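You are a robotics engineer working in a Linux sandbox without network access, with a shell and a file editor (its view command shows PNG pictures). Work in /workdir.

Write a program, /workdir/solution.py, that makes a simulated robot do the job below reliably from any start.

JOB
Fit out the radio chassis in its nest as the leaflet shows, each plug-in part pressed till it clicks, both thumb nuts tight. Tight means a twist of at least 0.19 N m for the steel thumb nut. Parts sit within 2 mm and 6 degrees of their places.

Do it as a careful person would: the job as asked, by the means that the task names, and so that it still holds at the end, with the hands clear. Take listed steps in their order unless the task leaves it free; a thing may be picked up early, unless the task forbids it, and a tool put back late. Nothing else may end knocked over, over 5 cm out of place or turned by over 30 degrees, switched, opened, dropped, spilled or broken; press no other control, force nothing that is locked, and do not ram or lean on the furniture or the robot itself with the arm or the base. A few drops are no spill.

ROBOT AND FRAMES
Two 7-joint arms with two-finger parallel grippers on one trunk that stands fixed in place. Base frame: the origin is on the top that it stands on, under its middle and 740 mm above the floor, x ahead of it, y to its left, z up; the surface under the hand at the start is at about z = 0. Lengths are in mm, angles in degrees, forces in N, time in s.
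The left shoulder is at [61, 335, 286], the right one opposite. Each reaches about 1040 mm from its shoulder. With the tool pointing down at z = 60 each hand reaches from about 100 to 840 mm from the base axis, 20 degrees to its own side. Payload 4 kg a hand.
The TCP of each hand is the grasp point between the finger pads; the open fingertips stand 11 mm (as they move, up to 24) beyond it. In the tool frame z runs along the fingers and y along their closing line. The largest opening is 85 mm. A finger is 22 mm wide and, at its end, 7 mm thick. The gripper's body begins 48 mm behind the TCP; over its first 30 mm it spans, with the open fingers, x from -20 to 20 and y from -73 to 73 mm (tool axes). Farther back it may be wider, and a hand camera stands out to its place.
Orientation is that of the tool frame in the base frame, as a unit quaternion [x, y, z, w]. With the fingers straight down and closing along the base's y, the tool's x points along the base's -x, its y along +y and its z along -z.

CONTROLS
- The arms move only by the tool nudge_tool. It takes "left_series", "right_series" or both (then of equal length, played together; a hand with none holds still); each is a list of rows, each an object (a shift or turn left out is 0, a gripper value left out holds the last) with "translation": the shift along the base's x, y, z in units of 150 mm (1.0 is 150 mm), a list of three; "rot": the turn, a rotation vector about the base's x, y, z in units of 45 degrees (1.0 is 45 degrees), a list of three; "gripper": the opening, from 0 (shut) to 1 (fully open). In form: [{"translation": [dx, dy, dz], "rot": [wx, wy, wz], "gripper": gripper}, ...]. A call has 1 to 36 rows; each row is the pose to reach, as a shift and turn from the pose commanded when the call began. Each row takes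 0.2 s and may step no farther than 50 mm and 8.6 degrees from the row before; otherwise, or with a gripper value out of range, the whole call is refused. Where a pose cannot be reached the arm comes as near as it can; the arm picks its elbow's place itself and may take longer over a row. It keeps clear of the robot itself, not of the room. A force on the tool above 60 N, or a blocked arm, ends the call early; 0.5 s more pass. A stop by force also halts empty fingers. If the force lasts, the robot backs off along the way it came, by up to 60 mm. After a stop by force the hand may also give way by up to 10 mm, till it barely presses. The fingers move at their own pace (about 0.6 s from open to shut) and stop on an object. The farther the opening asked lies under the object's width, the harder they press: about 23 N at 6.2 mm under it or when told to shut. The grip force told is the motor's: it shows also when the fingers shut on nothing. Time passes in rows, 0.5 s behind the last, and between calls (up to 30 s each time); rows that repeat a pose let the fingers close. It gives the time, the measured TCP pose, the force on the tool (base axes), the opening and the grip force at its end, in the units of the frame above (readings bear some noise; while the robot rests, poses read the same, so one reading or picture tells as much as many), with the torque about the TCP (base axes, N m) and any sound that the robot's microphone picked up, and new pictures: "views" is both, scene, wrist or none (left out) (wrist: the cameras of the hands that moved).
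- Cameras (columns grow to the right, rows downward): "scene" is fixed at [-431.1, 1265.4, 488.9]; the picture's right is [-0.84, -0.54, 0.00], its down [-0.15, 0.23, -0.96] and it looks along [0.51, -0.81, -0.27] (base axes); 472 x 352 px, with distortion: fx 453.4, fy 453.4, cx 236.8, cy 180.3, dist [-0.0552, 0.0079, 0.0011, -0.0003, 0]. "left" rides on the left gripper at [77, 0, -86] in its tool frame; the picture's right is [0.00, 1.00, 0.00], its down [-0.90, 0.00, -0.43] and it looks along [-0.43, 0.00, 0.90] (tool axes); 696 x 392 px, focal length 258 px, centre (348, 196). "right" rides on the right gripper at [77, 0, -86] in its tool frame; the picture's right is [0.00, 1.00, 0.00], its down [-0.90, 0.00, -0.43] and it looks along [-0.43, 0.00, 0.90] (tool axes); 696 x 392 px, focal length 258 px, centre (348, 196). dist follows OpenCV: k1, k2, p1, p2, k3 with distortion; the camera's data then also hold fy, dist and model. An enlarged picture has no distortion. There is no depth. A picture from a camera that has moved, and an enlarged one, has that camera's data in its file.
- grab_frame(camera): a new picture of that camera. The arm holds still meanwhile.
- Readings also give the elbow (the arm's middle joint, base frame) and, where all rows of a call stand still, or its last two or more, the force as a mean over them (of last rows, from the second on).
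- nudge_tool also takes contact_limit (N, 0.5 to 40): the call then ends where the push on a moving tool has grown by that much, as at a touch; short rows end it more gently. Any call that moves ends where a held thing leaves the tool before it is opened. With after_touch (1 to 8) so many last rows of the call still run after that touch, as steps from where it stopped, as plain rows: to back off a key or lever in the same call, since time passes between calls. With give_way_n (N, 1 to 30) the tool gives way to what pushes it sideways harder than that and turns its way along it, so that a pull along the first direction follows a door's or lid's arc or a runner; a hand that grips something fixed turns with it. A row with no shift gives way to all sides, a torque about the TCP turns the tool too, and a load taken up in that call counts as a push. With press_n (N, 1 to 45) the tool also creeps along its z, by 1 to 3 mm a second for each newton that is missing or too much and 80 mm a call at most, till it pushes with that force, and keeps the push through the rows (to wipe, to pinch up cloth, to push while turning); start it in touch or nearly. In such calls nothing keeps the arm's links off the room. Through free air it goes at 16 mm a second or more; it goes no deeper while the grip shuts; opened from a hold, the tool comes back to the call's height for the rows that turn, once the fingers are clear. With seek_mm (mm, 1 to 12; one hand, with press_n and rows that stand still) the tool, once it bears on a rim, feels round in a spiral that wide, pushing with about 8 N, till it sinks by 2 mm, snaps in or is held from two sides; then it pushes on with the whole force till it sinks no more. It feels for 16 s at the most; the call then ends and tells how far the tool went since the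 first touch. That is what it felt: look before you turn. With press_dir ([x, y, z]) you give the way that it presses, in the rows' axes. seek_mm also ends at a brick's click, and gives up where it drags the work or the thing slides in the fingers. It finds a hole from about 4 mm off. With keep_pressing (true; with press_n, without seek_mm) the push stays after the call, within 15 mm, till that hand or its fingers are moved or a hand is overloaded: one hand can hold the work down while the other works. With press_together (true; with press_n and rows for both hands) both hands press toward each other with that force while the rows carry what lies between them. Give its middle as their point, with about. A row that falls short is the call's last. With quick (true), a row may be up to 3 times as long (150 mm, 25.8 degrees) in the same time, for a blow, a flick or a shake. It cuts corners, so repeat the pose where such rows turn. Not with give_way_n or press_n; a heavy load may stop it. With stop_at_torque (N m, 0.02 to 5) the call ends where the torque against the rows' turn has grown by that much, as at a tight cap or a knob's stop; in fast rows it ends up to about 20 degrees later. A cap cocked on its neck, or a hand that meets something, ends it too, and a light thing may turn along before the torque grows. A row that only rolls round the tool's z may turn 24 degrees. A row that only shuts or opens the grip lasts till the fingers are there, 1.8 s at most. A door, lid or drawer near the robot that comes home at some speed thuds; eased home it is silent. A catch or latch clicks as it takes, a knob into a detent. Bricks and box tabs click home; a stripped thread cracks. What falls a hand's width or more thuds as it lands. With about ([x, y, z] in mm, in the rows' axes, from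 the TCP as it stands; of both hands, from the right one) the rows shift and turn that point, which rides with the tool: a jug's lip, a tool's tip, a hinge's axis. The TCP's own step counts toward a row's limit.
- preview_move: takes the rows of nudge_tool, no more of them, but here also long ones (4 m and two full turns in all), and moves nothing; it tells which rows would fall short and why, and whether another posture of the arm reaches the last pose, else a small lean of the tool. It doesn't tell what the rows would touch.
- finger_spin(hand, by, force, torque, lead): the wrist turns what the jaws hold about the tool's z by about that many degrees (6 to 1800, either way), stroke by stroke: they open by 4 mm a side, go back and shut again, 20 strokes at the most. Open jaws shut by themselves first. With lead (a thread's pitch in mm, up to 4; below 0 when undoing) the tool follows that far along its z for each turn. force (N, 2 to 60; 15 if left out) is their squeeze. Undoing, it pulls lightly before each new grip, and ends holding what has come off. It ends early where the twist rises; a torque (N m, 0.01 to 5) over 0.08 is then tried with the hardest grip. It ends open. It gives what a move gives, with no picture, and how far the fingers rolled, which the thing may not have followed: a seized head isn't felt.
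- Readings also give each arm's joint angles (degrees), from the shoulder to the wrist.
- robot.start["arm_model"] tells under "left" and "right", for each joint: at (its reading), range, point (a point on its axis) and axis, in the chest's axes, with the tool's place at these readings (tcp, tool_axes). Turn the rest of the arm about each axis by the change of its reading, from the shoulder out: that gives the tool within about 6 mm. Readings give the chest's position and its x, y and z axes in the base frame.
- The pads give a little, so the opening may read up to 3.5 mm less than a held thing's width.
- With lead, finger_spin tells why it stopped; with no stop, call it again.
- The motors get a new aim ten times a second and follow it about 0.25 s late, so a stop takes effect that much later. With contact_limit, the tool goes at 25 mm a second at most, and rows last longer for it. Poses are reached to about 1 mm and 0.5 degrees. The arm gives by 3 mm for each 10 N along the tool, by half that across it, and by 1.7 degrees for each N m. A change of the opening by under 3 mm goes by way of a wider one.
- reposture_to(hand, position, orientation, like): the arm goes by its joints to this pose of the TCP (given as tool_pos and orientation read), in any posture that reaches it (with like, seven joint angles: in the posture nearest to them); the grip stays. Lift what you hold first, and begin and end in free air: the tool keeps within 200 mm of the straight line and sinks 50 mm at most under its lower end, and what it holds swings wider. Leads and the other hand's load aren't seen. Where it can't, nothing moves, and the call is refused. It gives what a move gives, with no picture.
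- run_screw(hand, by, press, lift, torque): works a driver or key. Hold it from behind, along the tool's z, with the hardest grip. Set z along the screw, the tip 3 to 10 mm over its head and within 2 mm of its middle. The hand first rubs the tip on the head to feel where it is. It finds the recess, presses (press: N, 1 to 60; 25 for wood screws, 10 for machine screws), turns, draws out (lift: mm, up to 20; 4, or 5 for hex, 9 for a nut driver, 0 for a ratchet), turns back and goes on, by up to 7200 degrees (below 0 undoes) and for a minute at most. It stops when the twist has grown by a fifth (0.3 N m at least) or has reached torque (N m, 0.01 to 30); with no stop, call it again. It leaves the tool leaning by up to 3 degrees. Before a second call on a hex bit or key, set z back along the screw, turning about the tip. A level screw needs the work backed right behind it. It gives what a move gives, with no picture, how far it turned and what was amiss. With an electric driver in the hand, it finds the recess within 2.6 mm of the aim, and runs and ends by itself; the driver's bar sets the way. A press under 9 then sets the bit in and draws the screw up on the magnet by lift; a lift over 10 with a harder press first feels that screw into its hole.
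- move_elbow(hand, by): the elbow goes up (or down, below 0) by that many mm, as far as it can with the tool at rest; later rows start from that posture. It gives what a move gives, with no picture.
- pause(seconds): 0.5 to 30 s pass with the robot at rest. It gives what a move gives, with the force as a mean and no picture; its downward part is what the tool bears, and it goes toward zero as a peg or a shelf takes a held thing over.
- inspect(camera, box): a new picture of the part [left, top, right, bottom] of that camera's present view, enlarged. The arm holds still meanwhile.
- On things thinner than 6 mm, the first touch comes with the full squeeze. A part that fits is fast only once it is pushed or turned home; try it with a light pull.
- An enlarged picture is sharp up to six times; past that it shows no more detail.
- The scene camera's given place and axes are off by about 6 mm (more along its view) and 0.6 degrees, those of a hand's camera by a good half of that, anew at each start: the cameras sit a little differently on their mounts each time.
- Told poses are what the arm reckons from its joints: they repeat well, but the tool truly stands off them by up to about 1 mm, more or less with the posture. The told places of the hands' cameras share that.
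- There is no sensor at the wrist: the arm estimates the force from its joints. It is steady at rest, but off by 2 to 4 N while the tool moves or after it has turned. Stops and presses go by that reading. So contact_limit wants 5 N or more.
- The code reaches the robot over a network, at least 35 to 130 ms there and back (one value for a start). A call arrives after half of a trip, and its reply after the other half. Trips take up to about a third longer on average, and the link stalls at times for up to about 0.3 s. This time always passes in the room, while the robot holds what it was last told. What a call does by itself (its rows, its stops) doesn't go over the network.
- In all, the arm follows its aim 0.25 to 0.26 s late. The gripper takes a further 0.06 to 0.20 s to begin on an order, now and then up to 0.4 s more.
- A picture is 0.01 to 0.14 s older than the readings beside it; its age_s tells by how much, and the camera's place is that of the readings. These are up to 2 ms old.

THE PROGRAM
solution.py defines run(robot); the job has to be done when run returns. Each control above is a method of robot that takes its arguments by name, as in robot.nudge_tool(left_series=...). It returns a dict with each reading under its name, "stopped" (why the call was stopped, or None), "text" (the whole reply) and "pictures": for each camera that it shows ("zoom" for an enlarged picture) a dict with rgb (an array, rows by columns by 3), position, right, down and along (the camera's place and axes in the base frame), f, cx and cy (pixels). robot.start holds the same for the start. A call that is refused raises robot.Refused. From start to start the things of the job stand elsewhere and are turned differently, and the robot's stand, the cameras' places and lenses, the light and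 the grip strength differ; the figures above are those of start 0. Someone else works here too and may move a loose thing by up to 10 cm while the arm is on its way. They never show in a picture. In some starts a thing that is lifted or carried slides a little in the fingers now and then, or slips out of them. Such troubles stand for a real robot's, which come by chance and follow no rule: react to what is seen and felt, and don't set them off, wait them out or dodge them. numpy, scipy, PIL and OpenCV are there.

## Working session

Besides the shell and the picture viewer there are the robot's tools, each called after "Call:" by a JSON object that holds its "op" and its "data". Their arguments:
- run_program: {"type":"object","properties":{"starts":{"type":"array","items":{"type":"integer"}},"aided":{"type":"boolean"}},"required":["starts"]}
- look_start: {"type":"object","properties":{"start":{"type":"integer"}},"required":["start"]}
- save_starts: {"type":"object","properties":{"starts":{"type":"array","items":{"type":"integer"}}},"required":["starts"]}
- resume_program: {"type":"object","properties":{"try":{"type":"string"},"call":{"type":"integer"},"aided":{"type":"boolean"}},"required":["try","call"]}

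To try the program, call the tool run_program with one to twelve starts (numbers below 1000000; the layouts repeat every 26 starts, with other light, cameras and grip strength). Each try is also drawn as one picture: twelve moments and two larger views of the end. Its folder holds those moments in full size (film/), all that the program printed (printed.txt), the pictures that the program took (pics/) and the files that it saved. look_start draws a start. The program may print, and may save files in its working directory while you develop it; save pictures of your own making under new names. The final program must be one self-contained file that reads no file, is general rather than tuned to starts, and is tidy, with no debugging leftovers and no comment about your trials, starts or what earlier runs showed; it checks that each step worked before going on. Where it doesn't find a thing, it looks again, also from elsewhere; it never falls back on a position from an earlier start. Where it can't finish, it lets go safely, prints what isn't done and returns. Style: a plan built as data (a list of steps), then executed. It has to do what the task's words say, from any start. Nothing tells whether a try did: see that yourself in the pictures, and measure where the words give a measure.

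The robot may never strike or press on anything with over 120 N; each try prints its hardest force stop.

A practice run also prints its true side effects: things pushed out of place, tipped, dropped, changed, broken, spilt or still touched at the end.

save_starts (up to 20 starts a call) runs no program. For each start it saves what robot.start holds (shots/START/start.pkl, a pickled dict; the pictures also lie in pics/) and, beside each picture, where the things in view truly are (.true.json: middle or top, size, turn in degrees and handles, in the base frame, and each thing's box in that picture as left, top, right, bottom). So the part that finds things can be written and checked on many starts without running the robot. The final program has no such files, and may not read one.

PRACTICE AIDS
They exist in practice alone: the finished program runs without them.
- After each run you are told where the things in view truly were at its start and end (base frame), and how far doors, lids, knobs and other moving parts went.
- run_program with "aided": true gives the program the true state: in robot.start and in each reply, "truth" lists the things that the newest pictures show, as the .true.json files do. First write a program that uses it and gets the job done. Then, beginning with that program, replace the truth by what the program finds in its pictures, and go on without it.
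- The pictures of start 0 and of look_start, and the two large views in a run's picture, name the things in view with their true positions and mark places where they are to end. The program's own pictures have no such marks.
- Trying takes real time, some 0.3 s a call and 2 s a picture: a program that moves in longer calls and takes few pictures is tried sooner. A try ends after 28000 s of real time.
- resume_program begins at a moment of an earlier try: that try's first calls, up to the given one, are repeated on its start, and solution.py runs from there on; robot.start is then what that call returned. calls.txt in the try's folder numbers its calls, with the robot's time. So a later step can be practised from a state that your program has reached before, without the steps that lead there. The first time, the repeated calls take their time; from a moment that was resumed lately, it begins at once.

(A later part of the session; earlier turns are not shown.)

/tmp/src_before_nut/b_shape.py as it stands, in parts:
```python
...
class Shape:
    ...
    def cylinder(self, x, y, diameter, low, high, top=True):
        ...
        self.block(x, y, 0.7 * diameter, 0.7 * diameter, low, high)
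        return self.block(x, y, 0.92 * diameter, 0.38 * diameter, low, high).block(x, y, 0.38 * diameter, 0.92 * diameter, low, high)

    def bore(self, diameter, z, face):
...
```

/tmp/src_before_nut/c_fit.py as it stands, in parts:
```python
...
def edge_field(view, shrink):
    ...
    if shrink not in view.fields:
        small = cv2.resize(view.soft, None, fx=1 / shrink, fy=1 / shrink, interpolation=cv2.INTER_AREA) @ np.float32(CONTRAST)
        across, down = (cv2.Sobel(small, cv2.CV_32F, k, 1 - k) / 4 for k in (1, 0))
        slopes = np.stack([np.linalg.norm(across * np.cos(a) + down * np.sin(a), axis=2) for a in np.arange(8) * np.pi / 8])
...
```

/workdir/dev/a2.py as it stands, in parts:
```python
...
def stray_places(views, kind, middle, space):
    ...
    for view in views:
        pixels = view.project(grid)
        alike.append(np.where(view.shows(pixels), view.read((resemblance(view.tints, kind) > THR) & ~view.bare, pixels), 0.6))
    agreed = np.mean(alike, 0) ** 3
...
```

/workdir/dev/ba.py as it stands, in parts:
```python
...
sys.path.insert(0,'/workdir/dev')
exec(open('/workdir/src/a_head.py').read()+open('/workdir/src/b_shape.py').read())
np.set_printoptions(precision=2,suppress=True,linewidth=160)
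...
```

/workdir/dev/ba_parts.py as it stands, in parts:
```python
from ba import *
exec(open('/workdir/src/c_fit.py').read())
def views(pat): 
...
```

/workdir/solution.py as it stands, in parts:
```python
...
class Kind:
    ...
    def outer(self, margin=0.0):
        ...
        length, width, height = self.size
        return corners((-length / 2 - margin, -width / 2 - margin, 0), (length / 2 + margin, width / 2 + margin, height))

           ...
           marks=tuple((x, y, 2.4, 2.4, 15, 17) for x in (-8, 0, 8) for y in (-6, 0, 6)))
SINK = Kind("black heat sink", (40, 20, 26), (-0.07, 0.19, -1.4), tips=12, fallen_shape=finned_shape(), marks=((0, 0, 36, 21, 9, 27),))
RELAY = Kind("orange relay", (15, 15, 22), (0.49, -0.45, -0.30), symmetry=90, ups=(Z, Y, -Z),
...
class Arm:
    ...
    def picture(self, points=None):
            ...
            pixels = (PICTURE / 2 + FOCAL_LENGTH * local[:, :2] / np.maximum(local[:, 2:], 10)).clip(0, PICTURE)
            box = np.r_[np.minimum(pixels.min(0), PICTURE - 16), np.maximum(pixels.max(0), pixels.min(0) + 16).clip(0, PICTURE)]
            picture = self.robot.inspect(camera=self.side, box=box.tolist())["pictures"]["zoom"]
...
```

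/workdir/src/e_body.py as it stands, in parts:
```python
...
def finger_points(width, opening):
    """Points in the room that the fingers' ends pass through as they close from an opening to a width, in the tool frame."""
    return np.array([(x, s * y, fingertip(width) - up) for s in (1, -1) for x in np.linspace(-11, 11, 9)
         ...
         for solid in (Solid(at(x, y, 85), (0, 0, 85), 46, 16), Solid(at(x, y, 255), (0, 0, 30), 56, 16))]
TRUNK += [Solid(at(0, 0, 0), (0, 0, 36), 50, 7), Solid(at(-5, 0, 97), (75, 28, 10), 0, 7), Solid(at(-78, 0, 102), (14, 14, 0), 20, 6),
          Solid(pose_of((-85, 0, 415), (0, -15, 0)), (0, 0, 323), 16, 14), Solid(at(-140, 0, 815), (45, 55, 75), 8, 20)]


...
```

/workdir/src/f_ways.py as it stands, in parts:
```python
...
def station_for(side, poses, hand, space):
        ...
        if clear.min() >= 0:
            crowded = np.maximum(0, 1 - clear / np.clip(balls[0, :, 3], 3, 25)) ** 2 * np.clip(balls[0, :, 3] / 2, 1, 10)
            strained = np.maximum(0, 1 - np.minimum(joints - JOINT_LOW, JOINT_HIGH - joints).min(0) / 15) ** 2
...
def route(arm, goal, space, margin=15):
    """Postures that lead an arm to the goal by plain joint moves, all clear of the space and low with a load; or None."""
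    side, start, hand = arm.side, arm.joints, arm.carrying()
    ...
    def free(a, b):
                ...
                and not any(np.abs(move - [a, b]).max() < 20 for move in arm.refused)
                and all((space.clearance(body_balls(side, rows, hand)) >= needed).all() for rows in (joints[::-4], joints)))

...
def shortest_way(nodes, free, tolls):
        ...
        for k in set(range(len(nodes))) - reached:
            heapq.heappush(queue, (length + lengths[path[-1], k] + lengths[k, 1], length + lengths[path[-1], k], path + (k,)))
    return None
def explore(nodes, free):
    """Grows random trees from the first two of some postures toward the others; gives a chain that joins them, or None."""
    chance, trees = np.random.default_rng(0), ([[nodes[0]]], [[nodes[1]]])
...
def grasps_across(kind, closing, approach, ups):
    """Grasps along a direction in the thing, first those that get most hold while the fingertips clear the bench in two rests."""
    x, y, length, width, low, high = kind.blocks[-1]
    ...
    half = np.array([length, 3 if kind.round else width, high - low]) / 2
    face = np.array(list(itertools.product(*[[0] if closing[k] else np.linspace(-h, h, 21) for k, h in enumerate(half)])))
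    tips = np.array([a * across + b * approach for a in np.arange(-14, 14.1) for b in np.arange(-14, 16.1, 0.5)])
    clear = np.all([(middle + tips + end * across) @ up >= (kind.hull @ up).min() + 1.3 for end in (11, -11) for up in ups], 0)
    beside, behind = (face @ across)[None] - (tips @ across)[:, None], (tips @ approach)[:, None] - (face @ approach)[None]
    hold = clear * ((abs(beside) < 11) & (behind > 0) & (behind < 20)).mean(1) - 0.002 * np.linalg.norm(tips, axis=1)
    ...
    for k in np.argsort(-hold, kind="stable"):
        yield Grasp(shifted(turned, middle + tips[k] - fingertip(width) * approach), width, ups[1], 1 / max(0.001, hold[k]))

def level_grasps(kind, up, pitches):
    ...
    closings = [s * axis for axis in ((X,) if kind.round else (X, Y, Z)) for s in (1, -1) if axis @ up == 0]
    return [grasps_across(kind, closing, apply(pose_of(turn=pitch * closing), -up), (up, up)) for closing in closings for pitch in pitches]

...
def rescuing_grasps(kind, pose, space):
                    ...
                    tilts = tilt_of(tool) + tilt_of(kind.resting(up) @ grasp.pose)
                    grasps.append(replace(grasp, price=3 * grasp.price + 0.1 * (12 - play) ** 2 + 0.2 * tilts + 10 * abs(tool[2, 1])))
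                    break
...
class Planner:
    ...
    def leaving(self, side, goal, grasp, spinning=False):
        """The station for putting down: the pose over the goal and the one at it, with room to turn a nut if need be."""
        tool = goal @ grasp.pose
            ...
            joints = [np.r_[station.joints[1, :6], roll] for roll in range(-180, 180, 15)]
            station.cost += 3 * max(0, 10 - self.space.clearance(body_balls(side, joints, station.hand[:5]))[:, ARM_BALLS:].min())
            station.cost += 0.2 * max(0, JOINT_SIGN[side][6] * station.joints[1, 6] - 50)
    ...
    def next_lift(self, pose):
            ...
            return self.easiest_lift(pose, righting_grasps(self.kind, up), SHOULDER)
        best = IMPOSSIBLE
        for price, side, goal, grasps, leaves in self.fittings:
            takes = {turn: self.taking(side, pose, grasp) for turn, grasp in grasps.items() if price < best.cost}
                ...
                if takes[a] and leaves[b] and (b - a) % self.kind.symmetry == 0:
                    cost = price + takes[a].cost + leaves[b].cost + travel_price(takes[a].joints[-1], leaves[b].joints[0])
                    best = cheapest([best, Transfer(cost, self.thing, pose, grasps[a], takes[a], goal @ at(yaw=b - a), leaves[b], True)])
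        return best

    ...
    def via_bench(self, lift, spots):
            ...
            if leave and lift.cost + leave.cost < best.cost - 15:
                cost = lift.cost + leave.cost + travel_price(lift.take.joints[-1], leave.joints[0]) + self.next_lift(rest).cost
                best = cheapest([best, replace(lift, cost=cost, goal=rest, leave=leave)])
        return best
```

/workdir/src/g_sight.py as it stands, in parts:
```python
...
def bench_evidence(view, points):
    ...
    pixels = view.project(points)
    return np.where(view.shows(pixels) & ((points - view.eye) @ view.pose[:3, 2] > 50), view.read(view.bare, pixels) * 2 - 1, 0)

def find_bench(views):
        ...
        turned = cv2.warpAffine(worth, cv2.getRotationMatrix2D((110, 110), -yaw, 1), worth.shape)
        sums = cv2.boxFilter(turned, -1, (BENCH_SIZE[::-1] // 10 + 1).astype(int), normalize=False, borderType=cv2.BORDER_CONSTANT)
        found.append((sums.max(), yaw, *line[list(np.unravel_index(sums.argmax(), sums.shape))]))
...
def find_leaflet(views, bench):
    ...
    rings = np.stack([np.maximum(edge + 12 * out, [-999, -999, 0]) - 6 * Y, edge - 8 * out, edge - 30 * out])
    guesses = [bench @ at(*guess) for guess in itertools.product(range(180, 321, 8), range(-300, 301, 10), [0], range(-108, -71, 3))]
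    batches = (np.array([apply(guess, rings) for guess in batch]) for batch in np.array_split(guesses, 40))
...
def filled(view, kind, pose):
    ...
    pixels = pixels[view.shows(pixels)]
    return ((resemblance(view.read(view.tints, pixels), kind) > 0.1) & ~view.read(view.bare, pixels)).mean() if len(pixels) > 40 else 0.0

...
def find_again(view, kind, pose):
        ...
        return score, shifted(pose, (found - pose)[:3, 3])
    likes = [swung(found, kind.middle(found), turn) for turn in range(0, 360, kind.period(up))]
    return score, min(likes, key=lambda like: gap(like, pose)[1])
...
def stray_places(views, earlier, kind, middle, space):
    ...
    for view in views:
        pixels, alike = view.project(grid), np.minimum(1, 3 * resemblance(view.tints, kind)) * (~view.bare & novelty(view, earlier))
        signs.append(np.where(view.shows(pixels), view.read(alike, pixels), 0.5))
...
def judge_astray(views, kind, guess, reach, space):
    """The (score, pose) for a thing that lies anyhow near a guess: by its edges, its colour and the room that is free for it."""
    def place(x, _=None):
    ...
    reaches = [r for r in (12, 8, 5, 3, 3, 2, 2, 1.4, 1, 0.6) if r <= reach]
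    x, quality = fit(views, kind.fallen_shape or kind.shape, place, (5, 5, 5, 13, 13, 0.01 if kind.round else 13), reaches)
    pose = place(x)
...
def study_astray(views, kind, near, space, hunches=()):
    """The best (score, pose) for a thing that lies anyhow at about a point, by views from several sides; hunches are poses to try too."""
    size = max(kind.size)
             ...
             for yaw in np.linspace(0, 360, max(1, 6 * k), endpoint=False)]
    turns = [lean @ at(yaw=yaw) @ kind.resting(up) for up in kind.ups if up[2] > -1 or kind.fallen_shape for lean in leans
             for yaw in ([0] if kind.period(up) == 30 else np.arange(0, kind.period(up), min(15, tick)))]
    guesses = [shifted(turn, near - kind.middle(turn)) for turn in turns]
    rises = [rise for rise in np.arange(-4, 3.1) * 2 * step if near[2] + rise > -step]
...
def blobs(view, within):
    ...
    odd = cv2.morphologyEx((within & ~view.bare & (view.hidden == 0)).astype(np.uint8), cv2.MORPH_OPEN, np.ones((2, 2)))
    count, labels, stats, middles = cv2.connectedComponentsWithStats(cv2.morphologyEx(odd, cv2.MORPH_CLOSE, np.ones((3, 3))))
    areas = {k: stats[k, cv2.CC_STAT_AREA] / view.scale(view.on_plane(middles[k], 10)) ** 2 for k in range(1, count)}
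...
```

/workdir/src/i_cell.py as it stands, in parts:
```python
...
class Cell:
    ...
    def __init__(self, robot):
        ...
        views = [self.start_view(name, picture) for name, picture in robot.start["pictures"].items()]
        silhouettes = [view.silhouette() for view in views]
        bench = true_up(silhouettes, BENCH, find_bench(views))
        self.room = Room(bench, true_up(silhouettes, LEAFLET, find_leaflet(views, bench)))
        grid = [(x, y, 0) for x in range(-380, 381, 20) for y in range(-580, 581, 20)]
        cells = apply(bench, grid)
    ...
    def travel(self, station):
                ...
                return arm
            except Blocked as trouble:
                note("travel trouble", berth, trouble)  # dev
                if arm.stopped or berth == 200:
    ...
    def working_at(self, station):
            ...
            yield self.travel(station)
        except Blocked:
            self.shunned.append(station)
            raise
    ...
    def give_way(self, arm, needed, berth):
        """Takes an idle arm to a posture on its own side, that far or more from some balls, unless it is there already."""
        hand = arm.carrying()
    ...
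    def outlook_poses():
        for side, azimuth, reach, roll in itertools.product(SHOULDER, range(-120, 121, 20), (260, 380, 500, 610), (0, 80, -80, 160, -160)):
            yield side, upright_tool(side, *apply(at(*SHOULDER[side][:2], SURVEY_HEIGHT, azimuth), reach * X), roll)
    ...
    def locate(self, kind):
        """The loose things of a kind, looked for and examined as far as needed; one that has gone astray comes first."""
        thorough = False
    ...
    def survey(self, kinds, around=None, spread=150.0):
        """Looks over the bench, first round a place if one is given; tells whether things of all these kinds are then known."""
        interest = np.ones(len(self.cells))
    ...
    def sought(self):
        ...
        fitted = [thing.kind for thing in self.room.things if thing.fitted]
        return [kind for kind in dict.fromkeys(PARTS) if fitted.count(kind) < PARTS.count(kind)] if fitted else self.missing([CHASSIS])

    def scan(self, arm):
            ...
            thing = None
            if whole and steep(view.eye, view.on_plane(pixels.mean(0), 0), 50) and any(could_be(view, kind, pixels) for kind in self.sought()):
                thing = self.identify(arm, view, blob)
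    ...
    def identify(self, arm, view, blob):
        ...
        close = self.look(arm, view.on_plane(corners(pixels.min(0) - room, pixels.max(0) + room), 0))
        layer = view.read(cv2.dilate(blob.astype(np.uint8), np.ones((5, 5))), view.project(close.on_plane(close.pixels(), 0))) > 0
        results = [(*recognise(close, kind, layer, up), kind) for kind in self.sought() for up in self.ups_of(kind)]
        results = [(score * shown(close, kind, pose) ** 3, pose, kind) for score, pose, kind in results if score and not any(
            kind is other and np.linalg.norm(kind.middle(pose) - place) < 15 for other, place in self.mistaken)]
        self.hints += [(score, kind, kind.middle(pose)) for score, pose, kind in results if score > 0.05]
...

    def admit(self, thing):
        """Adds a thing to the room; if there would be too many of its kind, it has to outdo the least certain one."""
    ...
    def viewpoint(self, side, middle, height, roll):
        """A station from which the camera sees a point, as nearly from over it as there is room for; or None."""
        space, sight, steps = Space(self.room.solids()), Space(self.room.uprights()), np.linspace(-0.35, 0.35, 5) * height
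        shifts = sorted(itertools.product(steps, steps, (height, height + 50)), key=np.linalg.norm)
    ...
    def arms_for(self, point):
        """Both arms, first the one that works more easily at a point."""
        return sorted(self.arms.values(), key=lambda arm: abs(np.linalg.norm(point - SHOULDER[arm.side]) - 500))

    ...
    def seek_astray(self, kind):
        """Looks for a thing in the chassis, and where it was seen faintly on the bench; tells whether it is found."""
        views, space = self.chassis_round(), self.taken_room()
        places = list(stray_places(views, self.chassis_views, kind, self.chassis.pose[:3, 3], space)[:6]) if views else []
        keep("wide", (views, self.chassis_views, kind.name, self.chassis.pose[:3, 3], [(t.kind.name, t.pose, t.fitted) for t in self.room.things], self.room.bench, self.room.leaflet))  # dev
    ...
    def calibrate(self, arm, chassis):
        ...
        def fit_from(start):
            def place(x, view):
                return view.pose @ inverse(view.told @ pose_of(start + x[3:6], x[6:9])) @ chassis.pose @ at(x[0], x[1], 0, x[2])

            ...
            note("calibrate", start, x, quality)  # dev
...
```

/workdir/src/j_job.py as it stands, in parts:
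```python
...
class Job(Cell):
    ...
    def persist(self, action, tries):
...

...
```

```bash
cd /workdir && rm -rf /tmp/src_before_wrap && cp -r src /tmp/src_before_wrap && cp solution.py /tmp/final_before_wrap.py && cat > /tmp/wrap_lines.py <<'EOF'
import sys
sys.path.insert(0,'dev')
# (file, line): text before which to break (inside brackets)
BR = {
('c_fit',42):' for a in', 
('d_parts',32):' (length / 2 + margin', ('d_parts',93):' marks=', ('d_parts',96):' fallen_shape=',
('e_body',67):' for x in', 
('f_ways',73):' for rows in', 
('f_ways',161):' for end in', ('f_ways',167):' 1 / max(', ('f_ways',173):' for closing in', ('f_ways',181):' for pitch in',
('f_ways',281):' for turn in', ('f_ways',299):' key=', ('f_ways',313):' goal @ at(',
('g_sight',19):' view.read(view.bare', ('g_sight',32):' normalize=', ('g_sight',56):' for guess in',
('g_sight',152):' for guess in', ('g_sight',243):' (5, 5, 5, 13',
('g_sight',295):' for view in', ('h_arm',141):' np.maximum(pixels.max',
('i_cell',315):' lambda arm', ('i_cell',348):' lambda arm', ('i_cell',376):' (16, 12, 8', ('i_cell',386):' key=',
('j_job',170):' for spot in', ('j_job',171):' for rest in', ('j_job',172):' for rest, leave',
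}
import collections
files = collections.defaultdict(dict)
for (f,n),m in BR.items(): files[f][n]=m
for f,d in files.items():
    lines = open(f'src/{f}.py').read().split('\n')
    for n in sorted(d, reverse=True):
        s = lines[n-1]; k = s.index(d[n]); stack=[]
        for i,c in enumerate(s[:k]):
            if c in '([{': stack.append(i)
            elif c in ')]}': stack.pop()
        lines[n-1:n] = [s[:k], ' '*(stack[-1]+1)+s[k+1:]]
    open(f'src/{f}.py','w').write('\n'.join(lines))
from ed import E
E('src/b_shape.py').rep('''        return self.block(x, y, 0.92 * diameter, 0.38 * diameter, low, high).block(x, y, 0.38 * diameter, 0.92 * diameter, low, high)''',
'''        self.block(x, y, 0.92 * diameter, 0.38 * diameter, low, high)
        return self.block(x, y, 0.38 * diameter, 0.92 * diameter, low, high)''').save()
E('src/c_fit.py').rep('''interpolation=cv2.INTER_AREA) @ np.float32(CONTRAST)
        across, down = (cv2.Sobel(small, ''','''interpolation=cv2.INTER_AREA)
        across, down = (cv2.Sobel(small @ np.float32(CONTRAST), ''').save()
E('src/e_body.py').rep('Points in the room that the fingers\' ends pass through as they close from an opening to a width, in the tool frame.','Points, in the tool frame, that the fingers\' ends pass through as they close from an opening to a width.'
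).rep('''Solid(at(-5, 0, 97), (75, 28, 10), 0, 7), Solid(at(-78, 0, 102), (14, 14, 0), 20, 6),
          Solid(pose_of((-85, 0, 415), (0, -15, 0)), (0, 0, 323), 16, 14), Solid(''','''Solid(at(-5, 0, 97), (75, 28, 10), 0, 7),
          Solid(at(-78, 0, 102), (14, 14, 0), 20, 6), Solid(pose_of((-85, 0, 415), (0, -15, 0)), (0, 0, 323), 16, 14),
          Solid(''').save()
E('src/f_ways.py').rep('''            crowded = np.maximum(0, 1 - clear / np.clip(balls[0, :, 3], 3, 25)) ** 2 * np.clip(balls[0, :, 3] / 2, 1, 10)''',
'''            radii = balls[0, :, 3]
            crowded = np.maximum(0, 1 - clear / np.clip(radii, 3, 25)) ** 2 * np.clip(radii / 2, 1, 10)'''
).rep('Postures that lead an arm to the goal by plain joint moves, all clear of the space and low with a load; or None.','Postures that lead an arm to the goal by plain joint moves, clear of the space and low with a load; or None.'
).rep('''            heapq.heappush(queue, (length + lengths[path[-1], k] + lengths[k, 1], length + lengths[path[-1], k], path + (k,)))''',
'''            longer = length + lengths[path[-1], k]
            heapq.heappush(queue, (longer + lengths[k, 1], longer, path + (k,)))'''
).rep('Grows random trees from the first two of some postures toward the others; gives a chain that joins them, or None.','Grows random trees from the first two of some postures toward the rest; gives a joining chain, or None.'
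).rep('Grasps along a direction in the thing, first those that get most hold while the fingertips clear the bench in two rests.','Grasps along a direction in the thing, first those with most hold whose tips clear the bench in both rests.'
).rep('''    face = np.array(list(itertools.product(*[[0] if closing[k] else np.linspace(-h, h, 21) for k, h in enumerate(half)])))''',
'''    lines = [[0] if closing[k] else np.linspace(-h, h, 21) for k, h in enumerate(half)]
    face = np.array(list(itertools.product(*lines)))'''
).rep('''    beside, behind = (face @ across)[None] - (tips @ across)[:, None], (tips @ approach)[:, None] - (face @ approach)[None]''',
'''    beside = (face @ across)[None] - (tips @ across)[:, None]
    behind = (tips @ approach)[:, None] - (face @ approach)[None]'''
).rep('''                    grasps.append(replace(grasp, price=3 * grasp.price + 0.1 * (12 - play) ** 2 + 0.2 * tilts + 10 * abs(tool[2, 1])))''',
'''                    price = 3 * grasp.price + 0.1 * (12 - play) ** 2 + 0.2 * tilts + 10 * abs(tool[2, 1])
                    grasps.append(replace(grasp, price=price))'''
).rep('The station for putting down: the pose over the goal and the one at it, with room to turn a nut if need be.','The station for putting down: the poses over the goal and at it, with room to turn a nut if need be.'
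).rep('''            station.cost += 3 * max(0, 10 - self.space.clearance(body_balls(side, joints, station.hand[:5]))[:, ARM_BALLS:].min())''',
'''            clear = self.space.clearance(body_balls(side, joints, station.hand[:5]))[:, ARM_BALLS:].min()
            station.cost += 3 * max(0, 10 - clear)'''
).rep('''                    cost = price + takes[a].cost + leaves[b].cost + travel_price(takes[a].joints[-1], leaves[b].joints[0])
                    best = cheapest([best, Transfer(cost, self.thing, pose, grasps[a], takes[a],
                                                    goal @ at(yaw=b - a), leaves[b], True)])''',
'''                    take, leave, turned = takes[a], leaves[b], goal @ at(yaw=b - a)
                    cost = price + take.cost + leave.cost + travel_price(take.joints[-1], leave.joints[0])
                    best = cheapest([best, Transfer(cost, self.thing, pose, grasps[a], take, turned, leave, True)])'''
).rep('''        best = IMPOSSIBLE
        likes = [pose @ at(yaw=turn) for turn in range(0, 360, self.kind.symmetry)] if pose[2, 2] < -0.9 and not self.thing.astray else [pose]''',
'''        best, likes = IMPOSSIBLE, [pose]
        if pose[2, 2] < -0.9 and not self.thing.astray:
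            likes = [pose @ at(yaw=turn) for turn in range(0, 360, self.kind.symmetry)]'''
).rep('''                cost = lift.cost + leave.cost + travel_price(lift.take.joints[-1], leave.joints[0]) + self.next_lift(rest).cost
                best = cheapest([best, replace(lift, cost=cost, goal=rest, leave=leave)])''',
'''                cost = lift.cost + leave.cost + travel_price(lift.take.joints[-1], leave.joints[0])
                best = cheapest([best, replace(lift, cost=cost + self.next_lift(rest).cost, goal=rest, leave=leave)])''').save()
E('src/g_sight.py').rep('''    return ((resemblance(view.read(view.tints, pixels), kind) > 0.1) & ~view.read(view.bare, pixels)).mean() if len(pixels) > 40 else 0.0''',
'''    if len(pixels) <= 40:
        return 0.0
    return ((resemblance(view.read(view.tints, pixels), kind) > 0.1) & ~view.read(view.bare, pixels)).mean()'''
).rep('''        pixels, alike = view.project(grid), np.minimum(1, 3 * resemblance(view.tints, kind)) * (~view.bare & novelty(view, earlier))''',
'''        pixels = view.project(grid)
        alike = np.minimum(1, 3 * resemblance(view.tints, kind)) * (~view.bare & novelty(view, earlier))'''
).rep('The (score, pose) for a thing that lies anyhow near a guess: by its edges, its colour and the room that is free for it.','The (score, pose) for a thing that lies anyhow near a guess: by its edges, its colour and the room for it.'
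).rep('The best (score, pose) for a thing that lies anyhow at about a point, by views from several sides; hunches are poses to try too.','The best (score, pose) for a thing that lies anyhow at about a point; hunches are poses to try as well.'
).rep('''    turns = [lean @ at(yaw=yaw) @ kind.resting(up) for up in kind.ups if up[2] > -1 or kind.fallen_shape for lean in leans
''','''    turns = [lean @ at(yaw=yaw) @ kind.resting(up)
             for up in kind.ups if up[2] > -1 or kind.fallen_shape for lean in leans
'''
).rep('''    count, labels, stats, middles = cv2.connectedComponentsWithStats(cv2.morphologyEx(odd, cv2.MORPH_CLOSE, np.ones((3, 3))))''',
'''    odd = cv2.morphologyEx(odd, cv2.MORPH_CLOSE, np.ones((3, 3)))
    count, labels, stats, middles = cv2.connectedComponentsWithStats(odd)''').save()
E('src/i_cell.py').rep('Takes an idle arm to a posture on its own side, that far or more from some balls, unless it is there already.','Takes an idle arm to a posture on its own side, that far or more from some balls, if it is nearer.'
).rep('''        for side, azimuth, reach, roll in itertools.product(SHOULDER, range(-120, 121, 20), (260, 380, 500, 610), (0, 80, -80, 160, -160)):''',
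'''        azimuths, reaches, rolls = range(-120, 121, 20), (260, 380, 500, 610), (0, 80, -80, 160, -160)
        for side, azimuth, reach, roll in itertools.product(SHOULDER, azimuths, reaches, rolls):'''
).rep('The loose things of a kind, looked for and examined as far as needed; one that has gone astray comes first.','The loose things of a kind, looked for and examined as far as needed; one gone astray comes first.'
).rep('Looks over the bench, first round a place if one is given; tells whether things of all these kinds are then known.','Looks over the bench, first round a place if one is given; tells whether all these kinds are then known.'
).rep('''        return [kind for kind in dict.fromkeys(PARTS) if fitted.count(kind) < PARTS.count(kind)] if fitted else self.missing([CHASSIS])''',
'''        if not fitted:
            return self.missing([CHASSIS])
        return [kind for kind in dict.fromkeys(PARTS) if fitted.count(kind) < PARTS.count(kind)]'''
).rep('''            if whole and steep(view.eye, view.on_plane(pixels.mean(0), 0), 50) and any(could_be(view, kind, pixels) for kind in self.sought()):''',
'''            if (whole and steep(view.eye, view.on_plane(pixels.mean(0), 0), 50)
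                    and any(could_be(view, kind, pixels) for kind in self.sought())):'''
).rep('''        layer = view.read(cv2.dilate(blob.astype(np.uint8), np.ones((5, 5))), view.project(close.on_plane(close.pixels(), 0))) > 0''',
'''        grown = cv2.dilate(blob.astype(np.uint8), np.ones((5, 5)))
        layer = view.read(grown, view.project(close.on_plane(close.pixels(), 0))) > 0'''
).rep('''        results = [(score * shown(close, kind, pose) ** 3, pose, kind) for score, pose, kind in results if score and not any(
            kind is other and np.linalg.norm(kind.middle(pose) - place) < 15 for other, place in self.mistaken)]''',
'''        results = [(score * shown(close, kind, pose) ** 3, pose, kind) for score, pose, kind in results
                   if score and not self.ruled_out(kind, pose)]'''
).rep('''    def admit(self, thing):''','''    def ruled_out(self, kind, pose):
        return any(kind is other and np.linalg.norm(kind.middle(pose) - place) < 15 for other, place in self.mistaken)

    def admit(self, thing):'''
).rep('''        space, sight, steps = Space(self.room.solids()), Space(self.room.uprights()), np.linspace(-0.35, 0.35, 5) * height''',
'''        space, sight = Space(self.room.solids()), Space(self.room.uprights())
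        steps = np.linspace(-0.35, 0.35, 5) * height'''
).rep('''        views, space = self.chassis_round(), self.taken_room()
        places = list(stray_places(views, self.chassis_views, kind, self.chassis.pose[:3, 3], space)[:6]) if views else []''',
'''        views, space, middle = self.chassis_round(), self.taken_room(), self.chassis.pose[:3, 3]
        places = list(stray_places(views, self.chassis_views, kind, middle, space)[:6]) if views else []'''
).rep('''                return view.pose @ inverse(view.told @ pose_of(start + x[3:6], x[6:9])) @ chassis.pose @ at(x[0], x[1], 0, x[2])''',
'''                camera = view.told @ pose_of(start + x[3:6], x[6:9])
                return view.pose @ inverse(camera) @ chassis.pose @ at(x[0], x[1], 0, x[2])'''
).rep('''            except Blocked as trouble:
''','''            except Blocked:
''').save()
EOF
python3 /tmp/wrap_lines.py; grep -n -A4 "except Blocked" src/i_cell.py | head -20; awk 'length>120 && !/# dev$/ {print FILENAME":"FNR": "$0}' src/*.py; sed -n 215,228p src/j_job.py; sed -n 268,282p src/j_job.py
```

```text
65:            except Blocked:
66-                note("travel trouble", berth, trouble)  # dev
67-                if arm.stopped or berth == 200:
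68-                    raise
69-
--
75:        except Blocked:
76-            self.shunned.append(station)
77-            raise
78-
79-    def clear_way(self, arm, station, berth, margin):
src/j_job.py:85:         free = ((cdist(self.cells, taken).min(1, initial=np.inf) > needed - 5) & on_bench(self.room.bench, self.cells, needed + 20)
src/j_job.py:87:         return spread_out(sorted(self.cells[free], key=lambda cell: np.linalg.norm(cell - self.chassis.pose[:3, 3])), 70)[:20]
src/j_job.py:98:             pose, score = refine([view], kind.fallen_shape or kind.shape, thing.pose, (0.7, 0.7, 0.7, 1, 1, 1), (2, 1.4, 1, 0.6))
src/j_job.py:121:         arm.shift(shifted(arm.commanded, (transfer.take.poses[3] - transfer.take.poses[2])[:3, 3] - (arm.commanded - tool)[2, 3] * Z), 25)
src/j_job.py:133:         arm.shift(shifted(arm.commanded, (arm.pose[2, 3] - arm.commanded[2, 3] - 1.0 * fitted) * Z), 25, arm.opening + 6)
src/j_job.py:198:         board, quality = refine([view], BOARD.shape, arm.chassis @ self.board_place, (0.7, 0.7, 0.3, 0.1, 0.1, 0.2), (1.5, 1, 0.6, 0.4))
src/j_job.py:219:         view, shape = arm.picture(apply(thing.pose, thing.kind.outer(10))), thing.kind.shape.above(-1 if thing.kind is BRIDGE else thing.kind.rim + 3)
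src/j_job.py:220:         quality, pose = best_of(refine([view], shape, shifted(thing.pose, z * Z), (0.3, 0.3, 2, 0.01, 0.01, 0.3), (2, 1.4, 1, 0.6, 0.4))[::-1]
        raise Trouble(f"the {kind.name} does not go into its socket")

    def height_seen(self, arm, thing, guesses):
        """How far a part stands over its seat, by a close look; it counts as lost if it does not show there."""
        view, shape = arm.picture(apply(thing.pose, thing.kind.outer(10))), thing.kind.shape.above(-1 if thing.kind is BRIDGE else thing.kind.rim + 3)
        quality, pose = best_of(refine([view], shape, shifted(thing.pose, z * Z), (0.3, 0.3, 2, 0.01, 0.01, 0.3), (2, 1.4, 1, 0.6, 0.4))[::-1]
                                for z in guesses)
        note("seated", thing.kind.name, pose[2, 3] - thing.pose[2, 3], quality, arm.sounds)  # dev
        keep("seated", (view, thing.kind.name, thing.pose))  # dev
        if quality < POSSIBLE:
            self.lose(thing)
            raise Trouble(f"the {thing.kind.name} is not in its place")
        return pose[2, 3] - thing.pose[2, 3]

    def check_laid(self, arm, thing, tool):
        """Makes sure that a part lies right down, and notes exactly where the board lies."""
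        if thing.kind is BOARD:
            view = arm.picture(apply(thing.pose, BOARD.outer(4)))
            pose, quality = refine([view], BOARD.shape, thing.pose, (1, 1, 3, 1, 1, 1), (2, 1.4, 1, 0.6, 0.4))
            place = inverse(arm.chassis) @ pose
            note("board seated", place[:3, 3], turn_of(place), quality)  # dev
            self.board_place, height = at(*place[:2, 3], BOARD_LEVEL, yaw_of(place)), place[2, 3] - BOARD_LEVEL
        else:
            height = self.height_seen(arm, thing, (0, 4.5))
        if height > 2.5:
            raise Trouble(f"the {thing.kind.name} does not lie right down")
        return True

    def start_nut(self, arm, place):
```

```bash
cd /workdir && cat > /tmp/wrap2.py <<'EOF'
import sys
sys.path.insert(0,'dev')
from ed import E
E('src/i_cell.py').rep('note("travel trouble", berth, trouble)','note("travel trouble", berth, traceback.format_exc(0))').save()
E('src/j_job.py').rep('''        free = ((cdist(self.cells, taken).min(1, initial=np.inf) > needed - 5) & on_bench(self.room.bench, self.cells, needed + 20)
''','''        free = ((cdist(self.cells, taken).min(1, initial=np.inf) > needed - 5)
                & on_bench(self.room.bench, self.cells, needed + 20)
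''').rep('''        return spread_out(sorted(self.cells[free], key=lambda cell: np.linalg.norm(cell - self.chassis.pose[:3, 3])), 70)[:20]''',
'''        spots = sorted(self.cells[free], key=lambda cell: np.linalg.norm(cell - self.chassis.pose[:3, 3]))
        return spread_out(spots, 70)[:20]'''
).rep('''            pose, score = refine([view], kind.fallen_shape or kind.shape, thing.pose, (0.7, 0.7, 0.7, 1, 1, 1), (2, 1.4, 1, 0.6))''',
'''            shape = kind.fallen_shape or kind.shape
            pose, score = refine([view], shape, thing.pose, (0.7, 0.7, 0.7, 1, 1, 1), (2, 1.4, 1, 0.6))'''
).rep('''        arm.shift(shifted(arm.commanded, (transfer.take.poses[3] - transfer.take.poses[2])[:3, 3] - (arm.commanded - tool)[2, 3] * Z), 25)''',
'''        lift = (transfer.take.poses[3] - transfer.take.poses[2])[:3, 3]
        arm.shift(shifted(arm.commanded, lift - (arm.commanded - tool)[2, 3] * Z), 25)'''
).rep('''        arm.shift(shifted(arm.commanded, (arm.pose[2, 3] - arm.commanded[2, 3] - 1.0 * fitted) * Z), 25, arm.opening + 6)''',
'''        ease = arm.pose[2, 3] - arm.commanded[2, 3] - 1.0 * fitted
        arm.shift(shifted(arm.commanded, ease * Z), 25, arm.opening + 6)'''
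).rep('''        board, quality = refine([view], BOARD.shape, arm.chassis @ self.board_place, (0.7, 0.7, 0.3, 0.1, 0.1, 0.2), (1.5, 1, 0.6, 0.4))''',
'''        board = arm.chassis @ self.board_place
        board, _ = refine([view], BOARD.shape, board, (0.7, 0.7, 0.3, 0.1, 0.1, 0.2), CLOSE_REACHES[1:])'''
).rep('''(inverse(arm.chassis @ self.board_place) @ board)[:3, 3], quality)  # dev''','''(inverse(arm.chassis @ self.board_place) @ board)[:3, 3], _)  # dev'''
).span('''    def height_seen(''','''    def press_home(''','''    def confirm(self, thing, quality):
        """Counts a fitted part as lost if it does not show in its place."""
        if quality < POSSIBLE:
            self.lose(thing)
            raise Trouble(f"the {thing.kind.name} is not in its place")

    def height_seen(self, arm, thing, guesses):
        """How far a part stands over its seat, by a close look."""
        view = arm.picture(apply(thing.pose, thing.kind.outer(10)))
        shape = thing.kind.shape.above(-1 if thing.kind is BRIDGE else thing.kind.rim + 3)
        fits = (refine([view], shape, shifted(thing.pose, z * Z), (0.3, 0.3, 2, 0.01, 0.01, 0.3), CLOSE_REACHES)
                for z in guesses)
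        quality, pose = best_of(result[::-1] for result in fits)
        note("seated", thing.kind.name, pose[2, 3] - thing.pose[2, 3], quality, arm.sounds)  # dev
        keep("seated", (view, thing.kind.name, thing.pose))  # dev
        self.confirm(thing, quality)
        return pose[2, 3] - thing.pose[2, 3]

''').rep('''(1, 1, 3, 1, 1, 1), (2, 1.4, 1, 0.6, 0.4))
''','''(1, 1, 3, 1, 1, 1), CLOSE_REACHES)
            self.confirm(thing, quality)
''').rep('''NUT_RISE = 6.6 ''','''CLOSE_REACHES = (2, 1.4, 1, 0.6, 0.4)   # how far edges are sought, round by round, for a part in its place
NUT_RISE = 6.6 ''').save()
EOF
cat dev/ed.py; python3 /tmp/wrap2.py; sed -i 's/(0.7, 0.7, 0.3, 0.1, 0.1, 0.2), CLOSE_REACHES\[1:\])/(0.7, 0.7, 0.3, 0.1, 0.1, 0.2), (1.5, 1, 0.6, 0.4))/' src/j_job.py; ./build.sh final; awk 'length>120' solution.py; diff /tmp/final_before_wrap.py solution.py | grep -c '^>' ; sed -n 1,12p src/j_job.py; sed -n 215,245p src/j_job.py
```

```text
class E:
    def __init__(s,path): s.p='/workdir/'+path;s.s=open(s.p).read()
    def rep(s,a,b):
        assert s.s.count(a)==1,(a,s.s.count(a));s.s=s.s.replace(a,b);return s
    def span(s,a,b,new):
        i=s.s.index(a);j=s.s.index(b,i) if b else len(s.s);s.s=s.s[:i]+new+s.s[j:];return s
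    def save(s): open(s.p,'w').write(s.s)
145


# ---------------------------------------------------------------- the job

NUDGES = [(0, 0), (0, 0), (1.3, 0), (-1.3, 0), (0, 1), (0, -1)]     # where to try if a part does not go in
CLOSE_REACHES = (2, 1.4, 1, 0.6, 0.4)   # how far edges are sought, round by round, for a part in its place
NUT_RISE = 6.6          # a nut rests this far over its seat before it is turned
NUT_GRIP_RISE = 3.0     # fingers that turn it stay this much higher than on a seated nut, clear of the bridge


class Job(Cell):
    """Carries out the steps of the plan."""
                note("plug", nudge, force, round(heights[-1] + kind.rim, 1), (inverse(seat) @ arm.pose @ arm.held)[:2, 3], arm.sounds)  # dev
                if arm.clicked or force > 20 and heights[0] < -1.1 and heights[-1] < -2.5:
                    if arm.clicked and heights[-1] + kind.rim > 1:
                        arm.feel(shifted(tool, -9 * Z), 12, 1)
                    return self.let_go(arm, seat, True)
                if force > 10 and heights[-1] > max(-2.0, heights[-2] - 0.7):
                    break
        raise Trouble(f"the {kind.name} does not go into its socket")

    def confirm(self, thing, quality):
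        """Counts a fitted part as lost if it does not show in its place."""
        if quality < POSSIBLE:
            self.lose(thing)
            raise Trouble(f"the {thing.kind.name} is not in its place")

    def height_seen(self, arm, thing, guesses):
        """How far a part stands over its seat, by a close look."""
        view = arm.picture(apply(thing.pose, thing.kind.outer(10)))
        shape = thing.kind.shape.above(-1 if thing.kind is BRIDGE else thing.kind.rim + 3)
        fits = (refine([view], shape, shifted(thing.pose, z * Z), (0.3, 0.3, 2, 0.01, 0.01, 0.3), CLOSE_REACHES)
                for z in guesses)
        quality, pose = best_of(result[::-1] for result in fits)
        note("seated", thing.kind.name, pose[2, 3] - thing.pose[2, 3], quality, arm.sounds)  # dev
        keep("seated", (view, thing.kind.name, thing.pose))  # dev
        self.confirm(thing, quality)
        return pose[2, 3] - thing.pose[2, 3]

    def press_home(self, arm, thing, tool):
        """Unless a part has clicked and shows right down in its socket, presses on its top with the shut fingers."""
        if self.height_seen(arm, thing, (0, 4.5)) < 2 and arm.clicked:
            return True
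```

```bash
cd /workdir && python3 - <<'EOF'
import sys
sys.path.insert(0,'dev')
from ed import E
E('src/j_job.py').rep('''                reason = str(trouble)
''','''                reason = str(trouble)
                print(f"Trouble: {reason}.")
''').save()
EOF
./build.sh final && cat > /tmp/names.py <<'EOF'
import ast, symtable, builtins, re, collections
src=open('/workdir/solution.py').read()
top=symtable.symtable(src,'s','exec')
defined={s.get_name() for s in top.get_symbols() if s.is_assigned() or s.is_imported() or s.is_namespace()}
def walk(t):
    for s in t.get_symbols():
        if s.is_global() and s.is_referenced() and s.get_name() not in defined and not hasattr(builtins,s.get_name()):
            print('UNDEFINED',t.get_name(),s.get_name())
        if t.get_type()=='function' and s.is_local() and not s.is_referenced() and s.get_name() not in ('_','self') and not s.get_name().startswith('.'):
            if not any(s.get_name() in [x.get_name() for x in c.get_symbols()] or any(s.get_name() in [x.get_name() for x in cc.get_symbols()] for cc in c.get_children()) for c in t.get_children()):
                print('unused local',t.get_name(),s.get_name())
    for c in t.get_children(): walk(c)
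walk(top)
words=collections.Counter(re.findall(r'\w+',src))
tree=ast.parse(src)
for n in ast.walk(tree):
    if isinstance(n,(ast.FunctionDef,ast.ClassDef)) and words[n.name]<2: print('unused def',n.name)
    if isinstance(n,ast.Attribute) and isinstance(n.ctx,ast.Store) and words[n.attr]<2: print('unused attr',n.attr)
for n in defined:
    if words[n]<2: print('unused global',n)
EOF
python3 /tmp/names.py; python3 -c "import solution" && sed -n '/def persist/,/def prepare/p' solution.py; cp solution.py /tmp/final_v1.py
```

```text
unused local fit shape
unused local fit reach
unused local misses guess
unused local edge_field across
unused local edge_field down
unused local __post_init__ ring
unused local finger_points width
unused local finger_points opening
unused local body_balls wrist
unused local ball_solids margin
unused local blocks without
unused local blocks sockets
unused local waypoints joints
unused local level_grasps up
unused local level_grasps pitches
unused local shifting_grasps turns
unused local next_lift side
unused local find_bench grid
unused local find_leaflet views
unused local find_leaflet bench
unused local top_points half
unused local top_points up
unused local study region
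unused local study frame
unused local judge_astray reach
unused local study_astray near
unused local study_astray leans
unused local blobs labels
unused local blobs stats
unused local blobs middles
unused local carrying width
unused local missing known
unused local loose kind
unused local identify layer
unused local put_back grasp
unused local put_back planner
unused local check_laid tool
unused def __post_init__
    def persist(self, action, tries):
        """Repeats an action till it gives a result; after a trouble the hands are freed first."""
        reason = "it takes too many moves"
        for _ in range(tries):
            try:
                if result := action():
                    return result
            except Failure:
                raise
            except Exception as trouble:
                reason = str(trouble)
                print(f"Trouble: {reason}.")
                self.free_hands()
        raise Failure(reason)

    def prepare(self):
```

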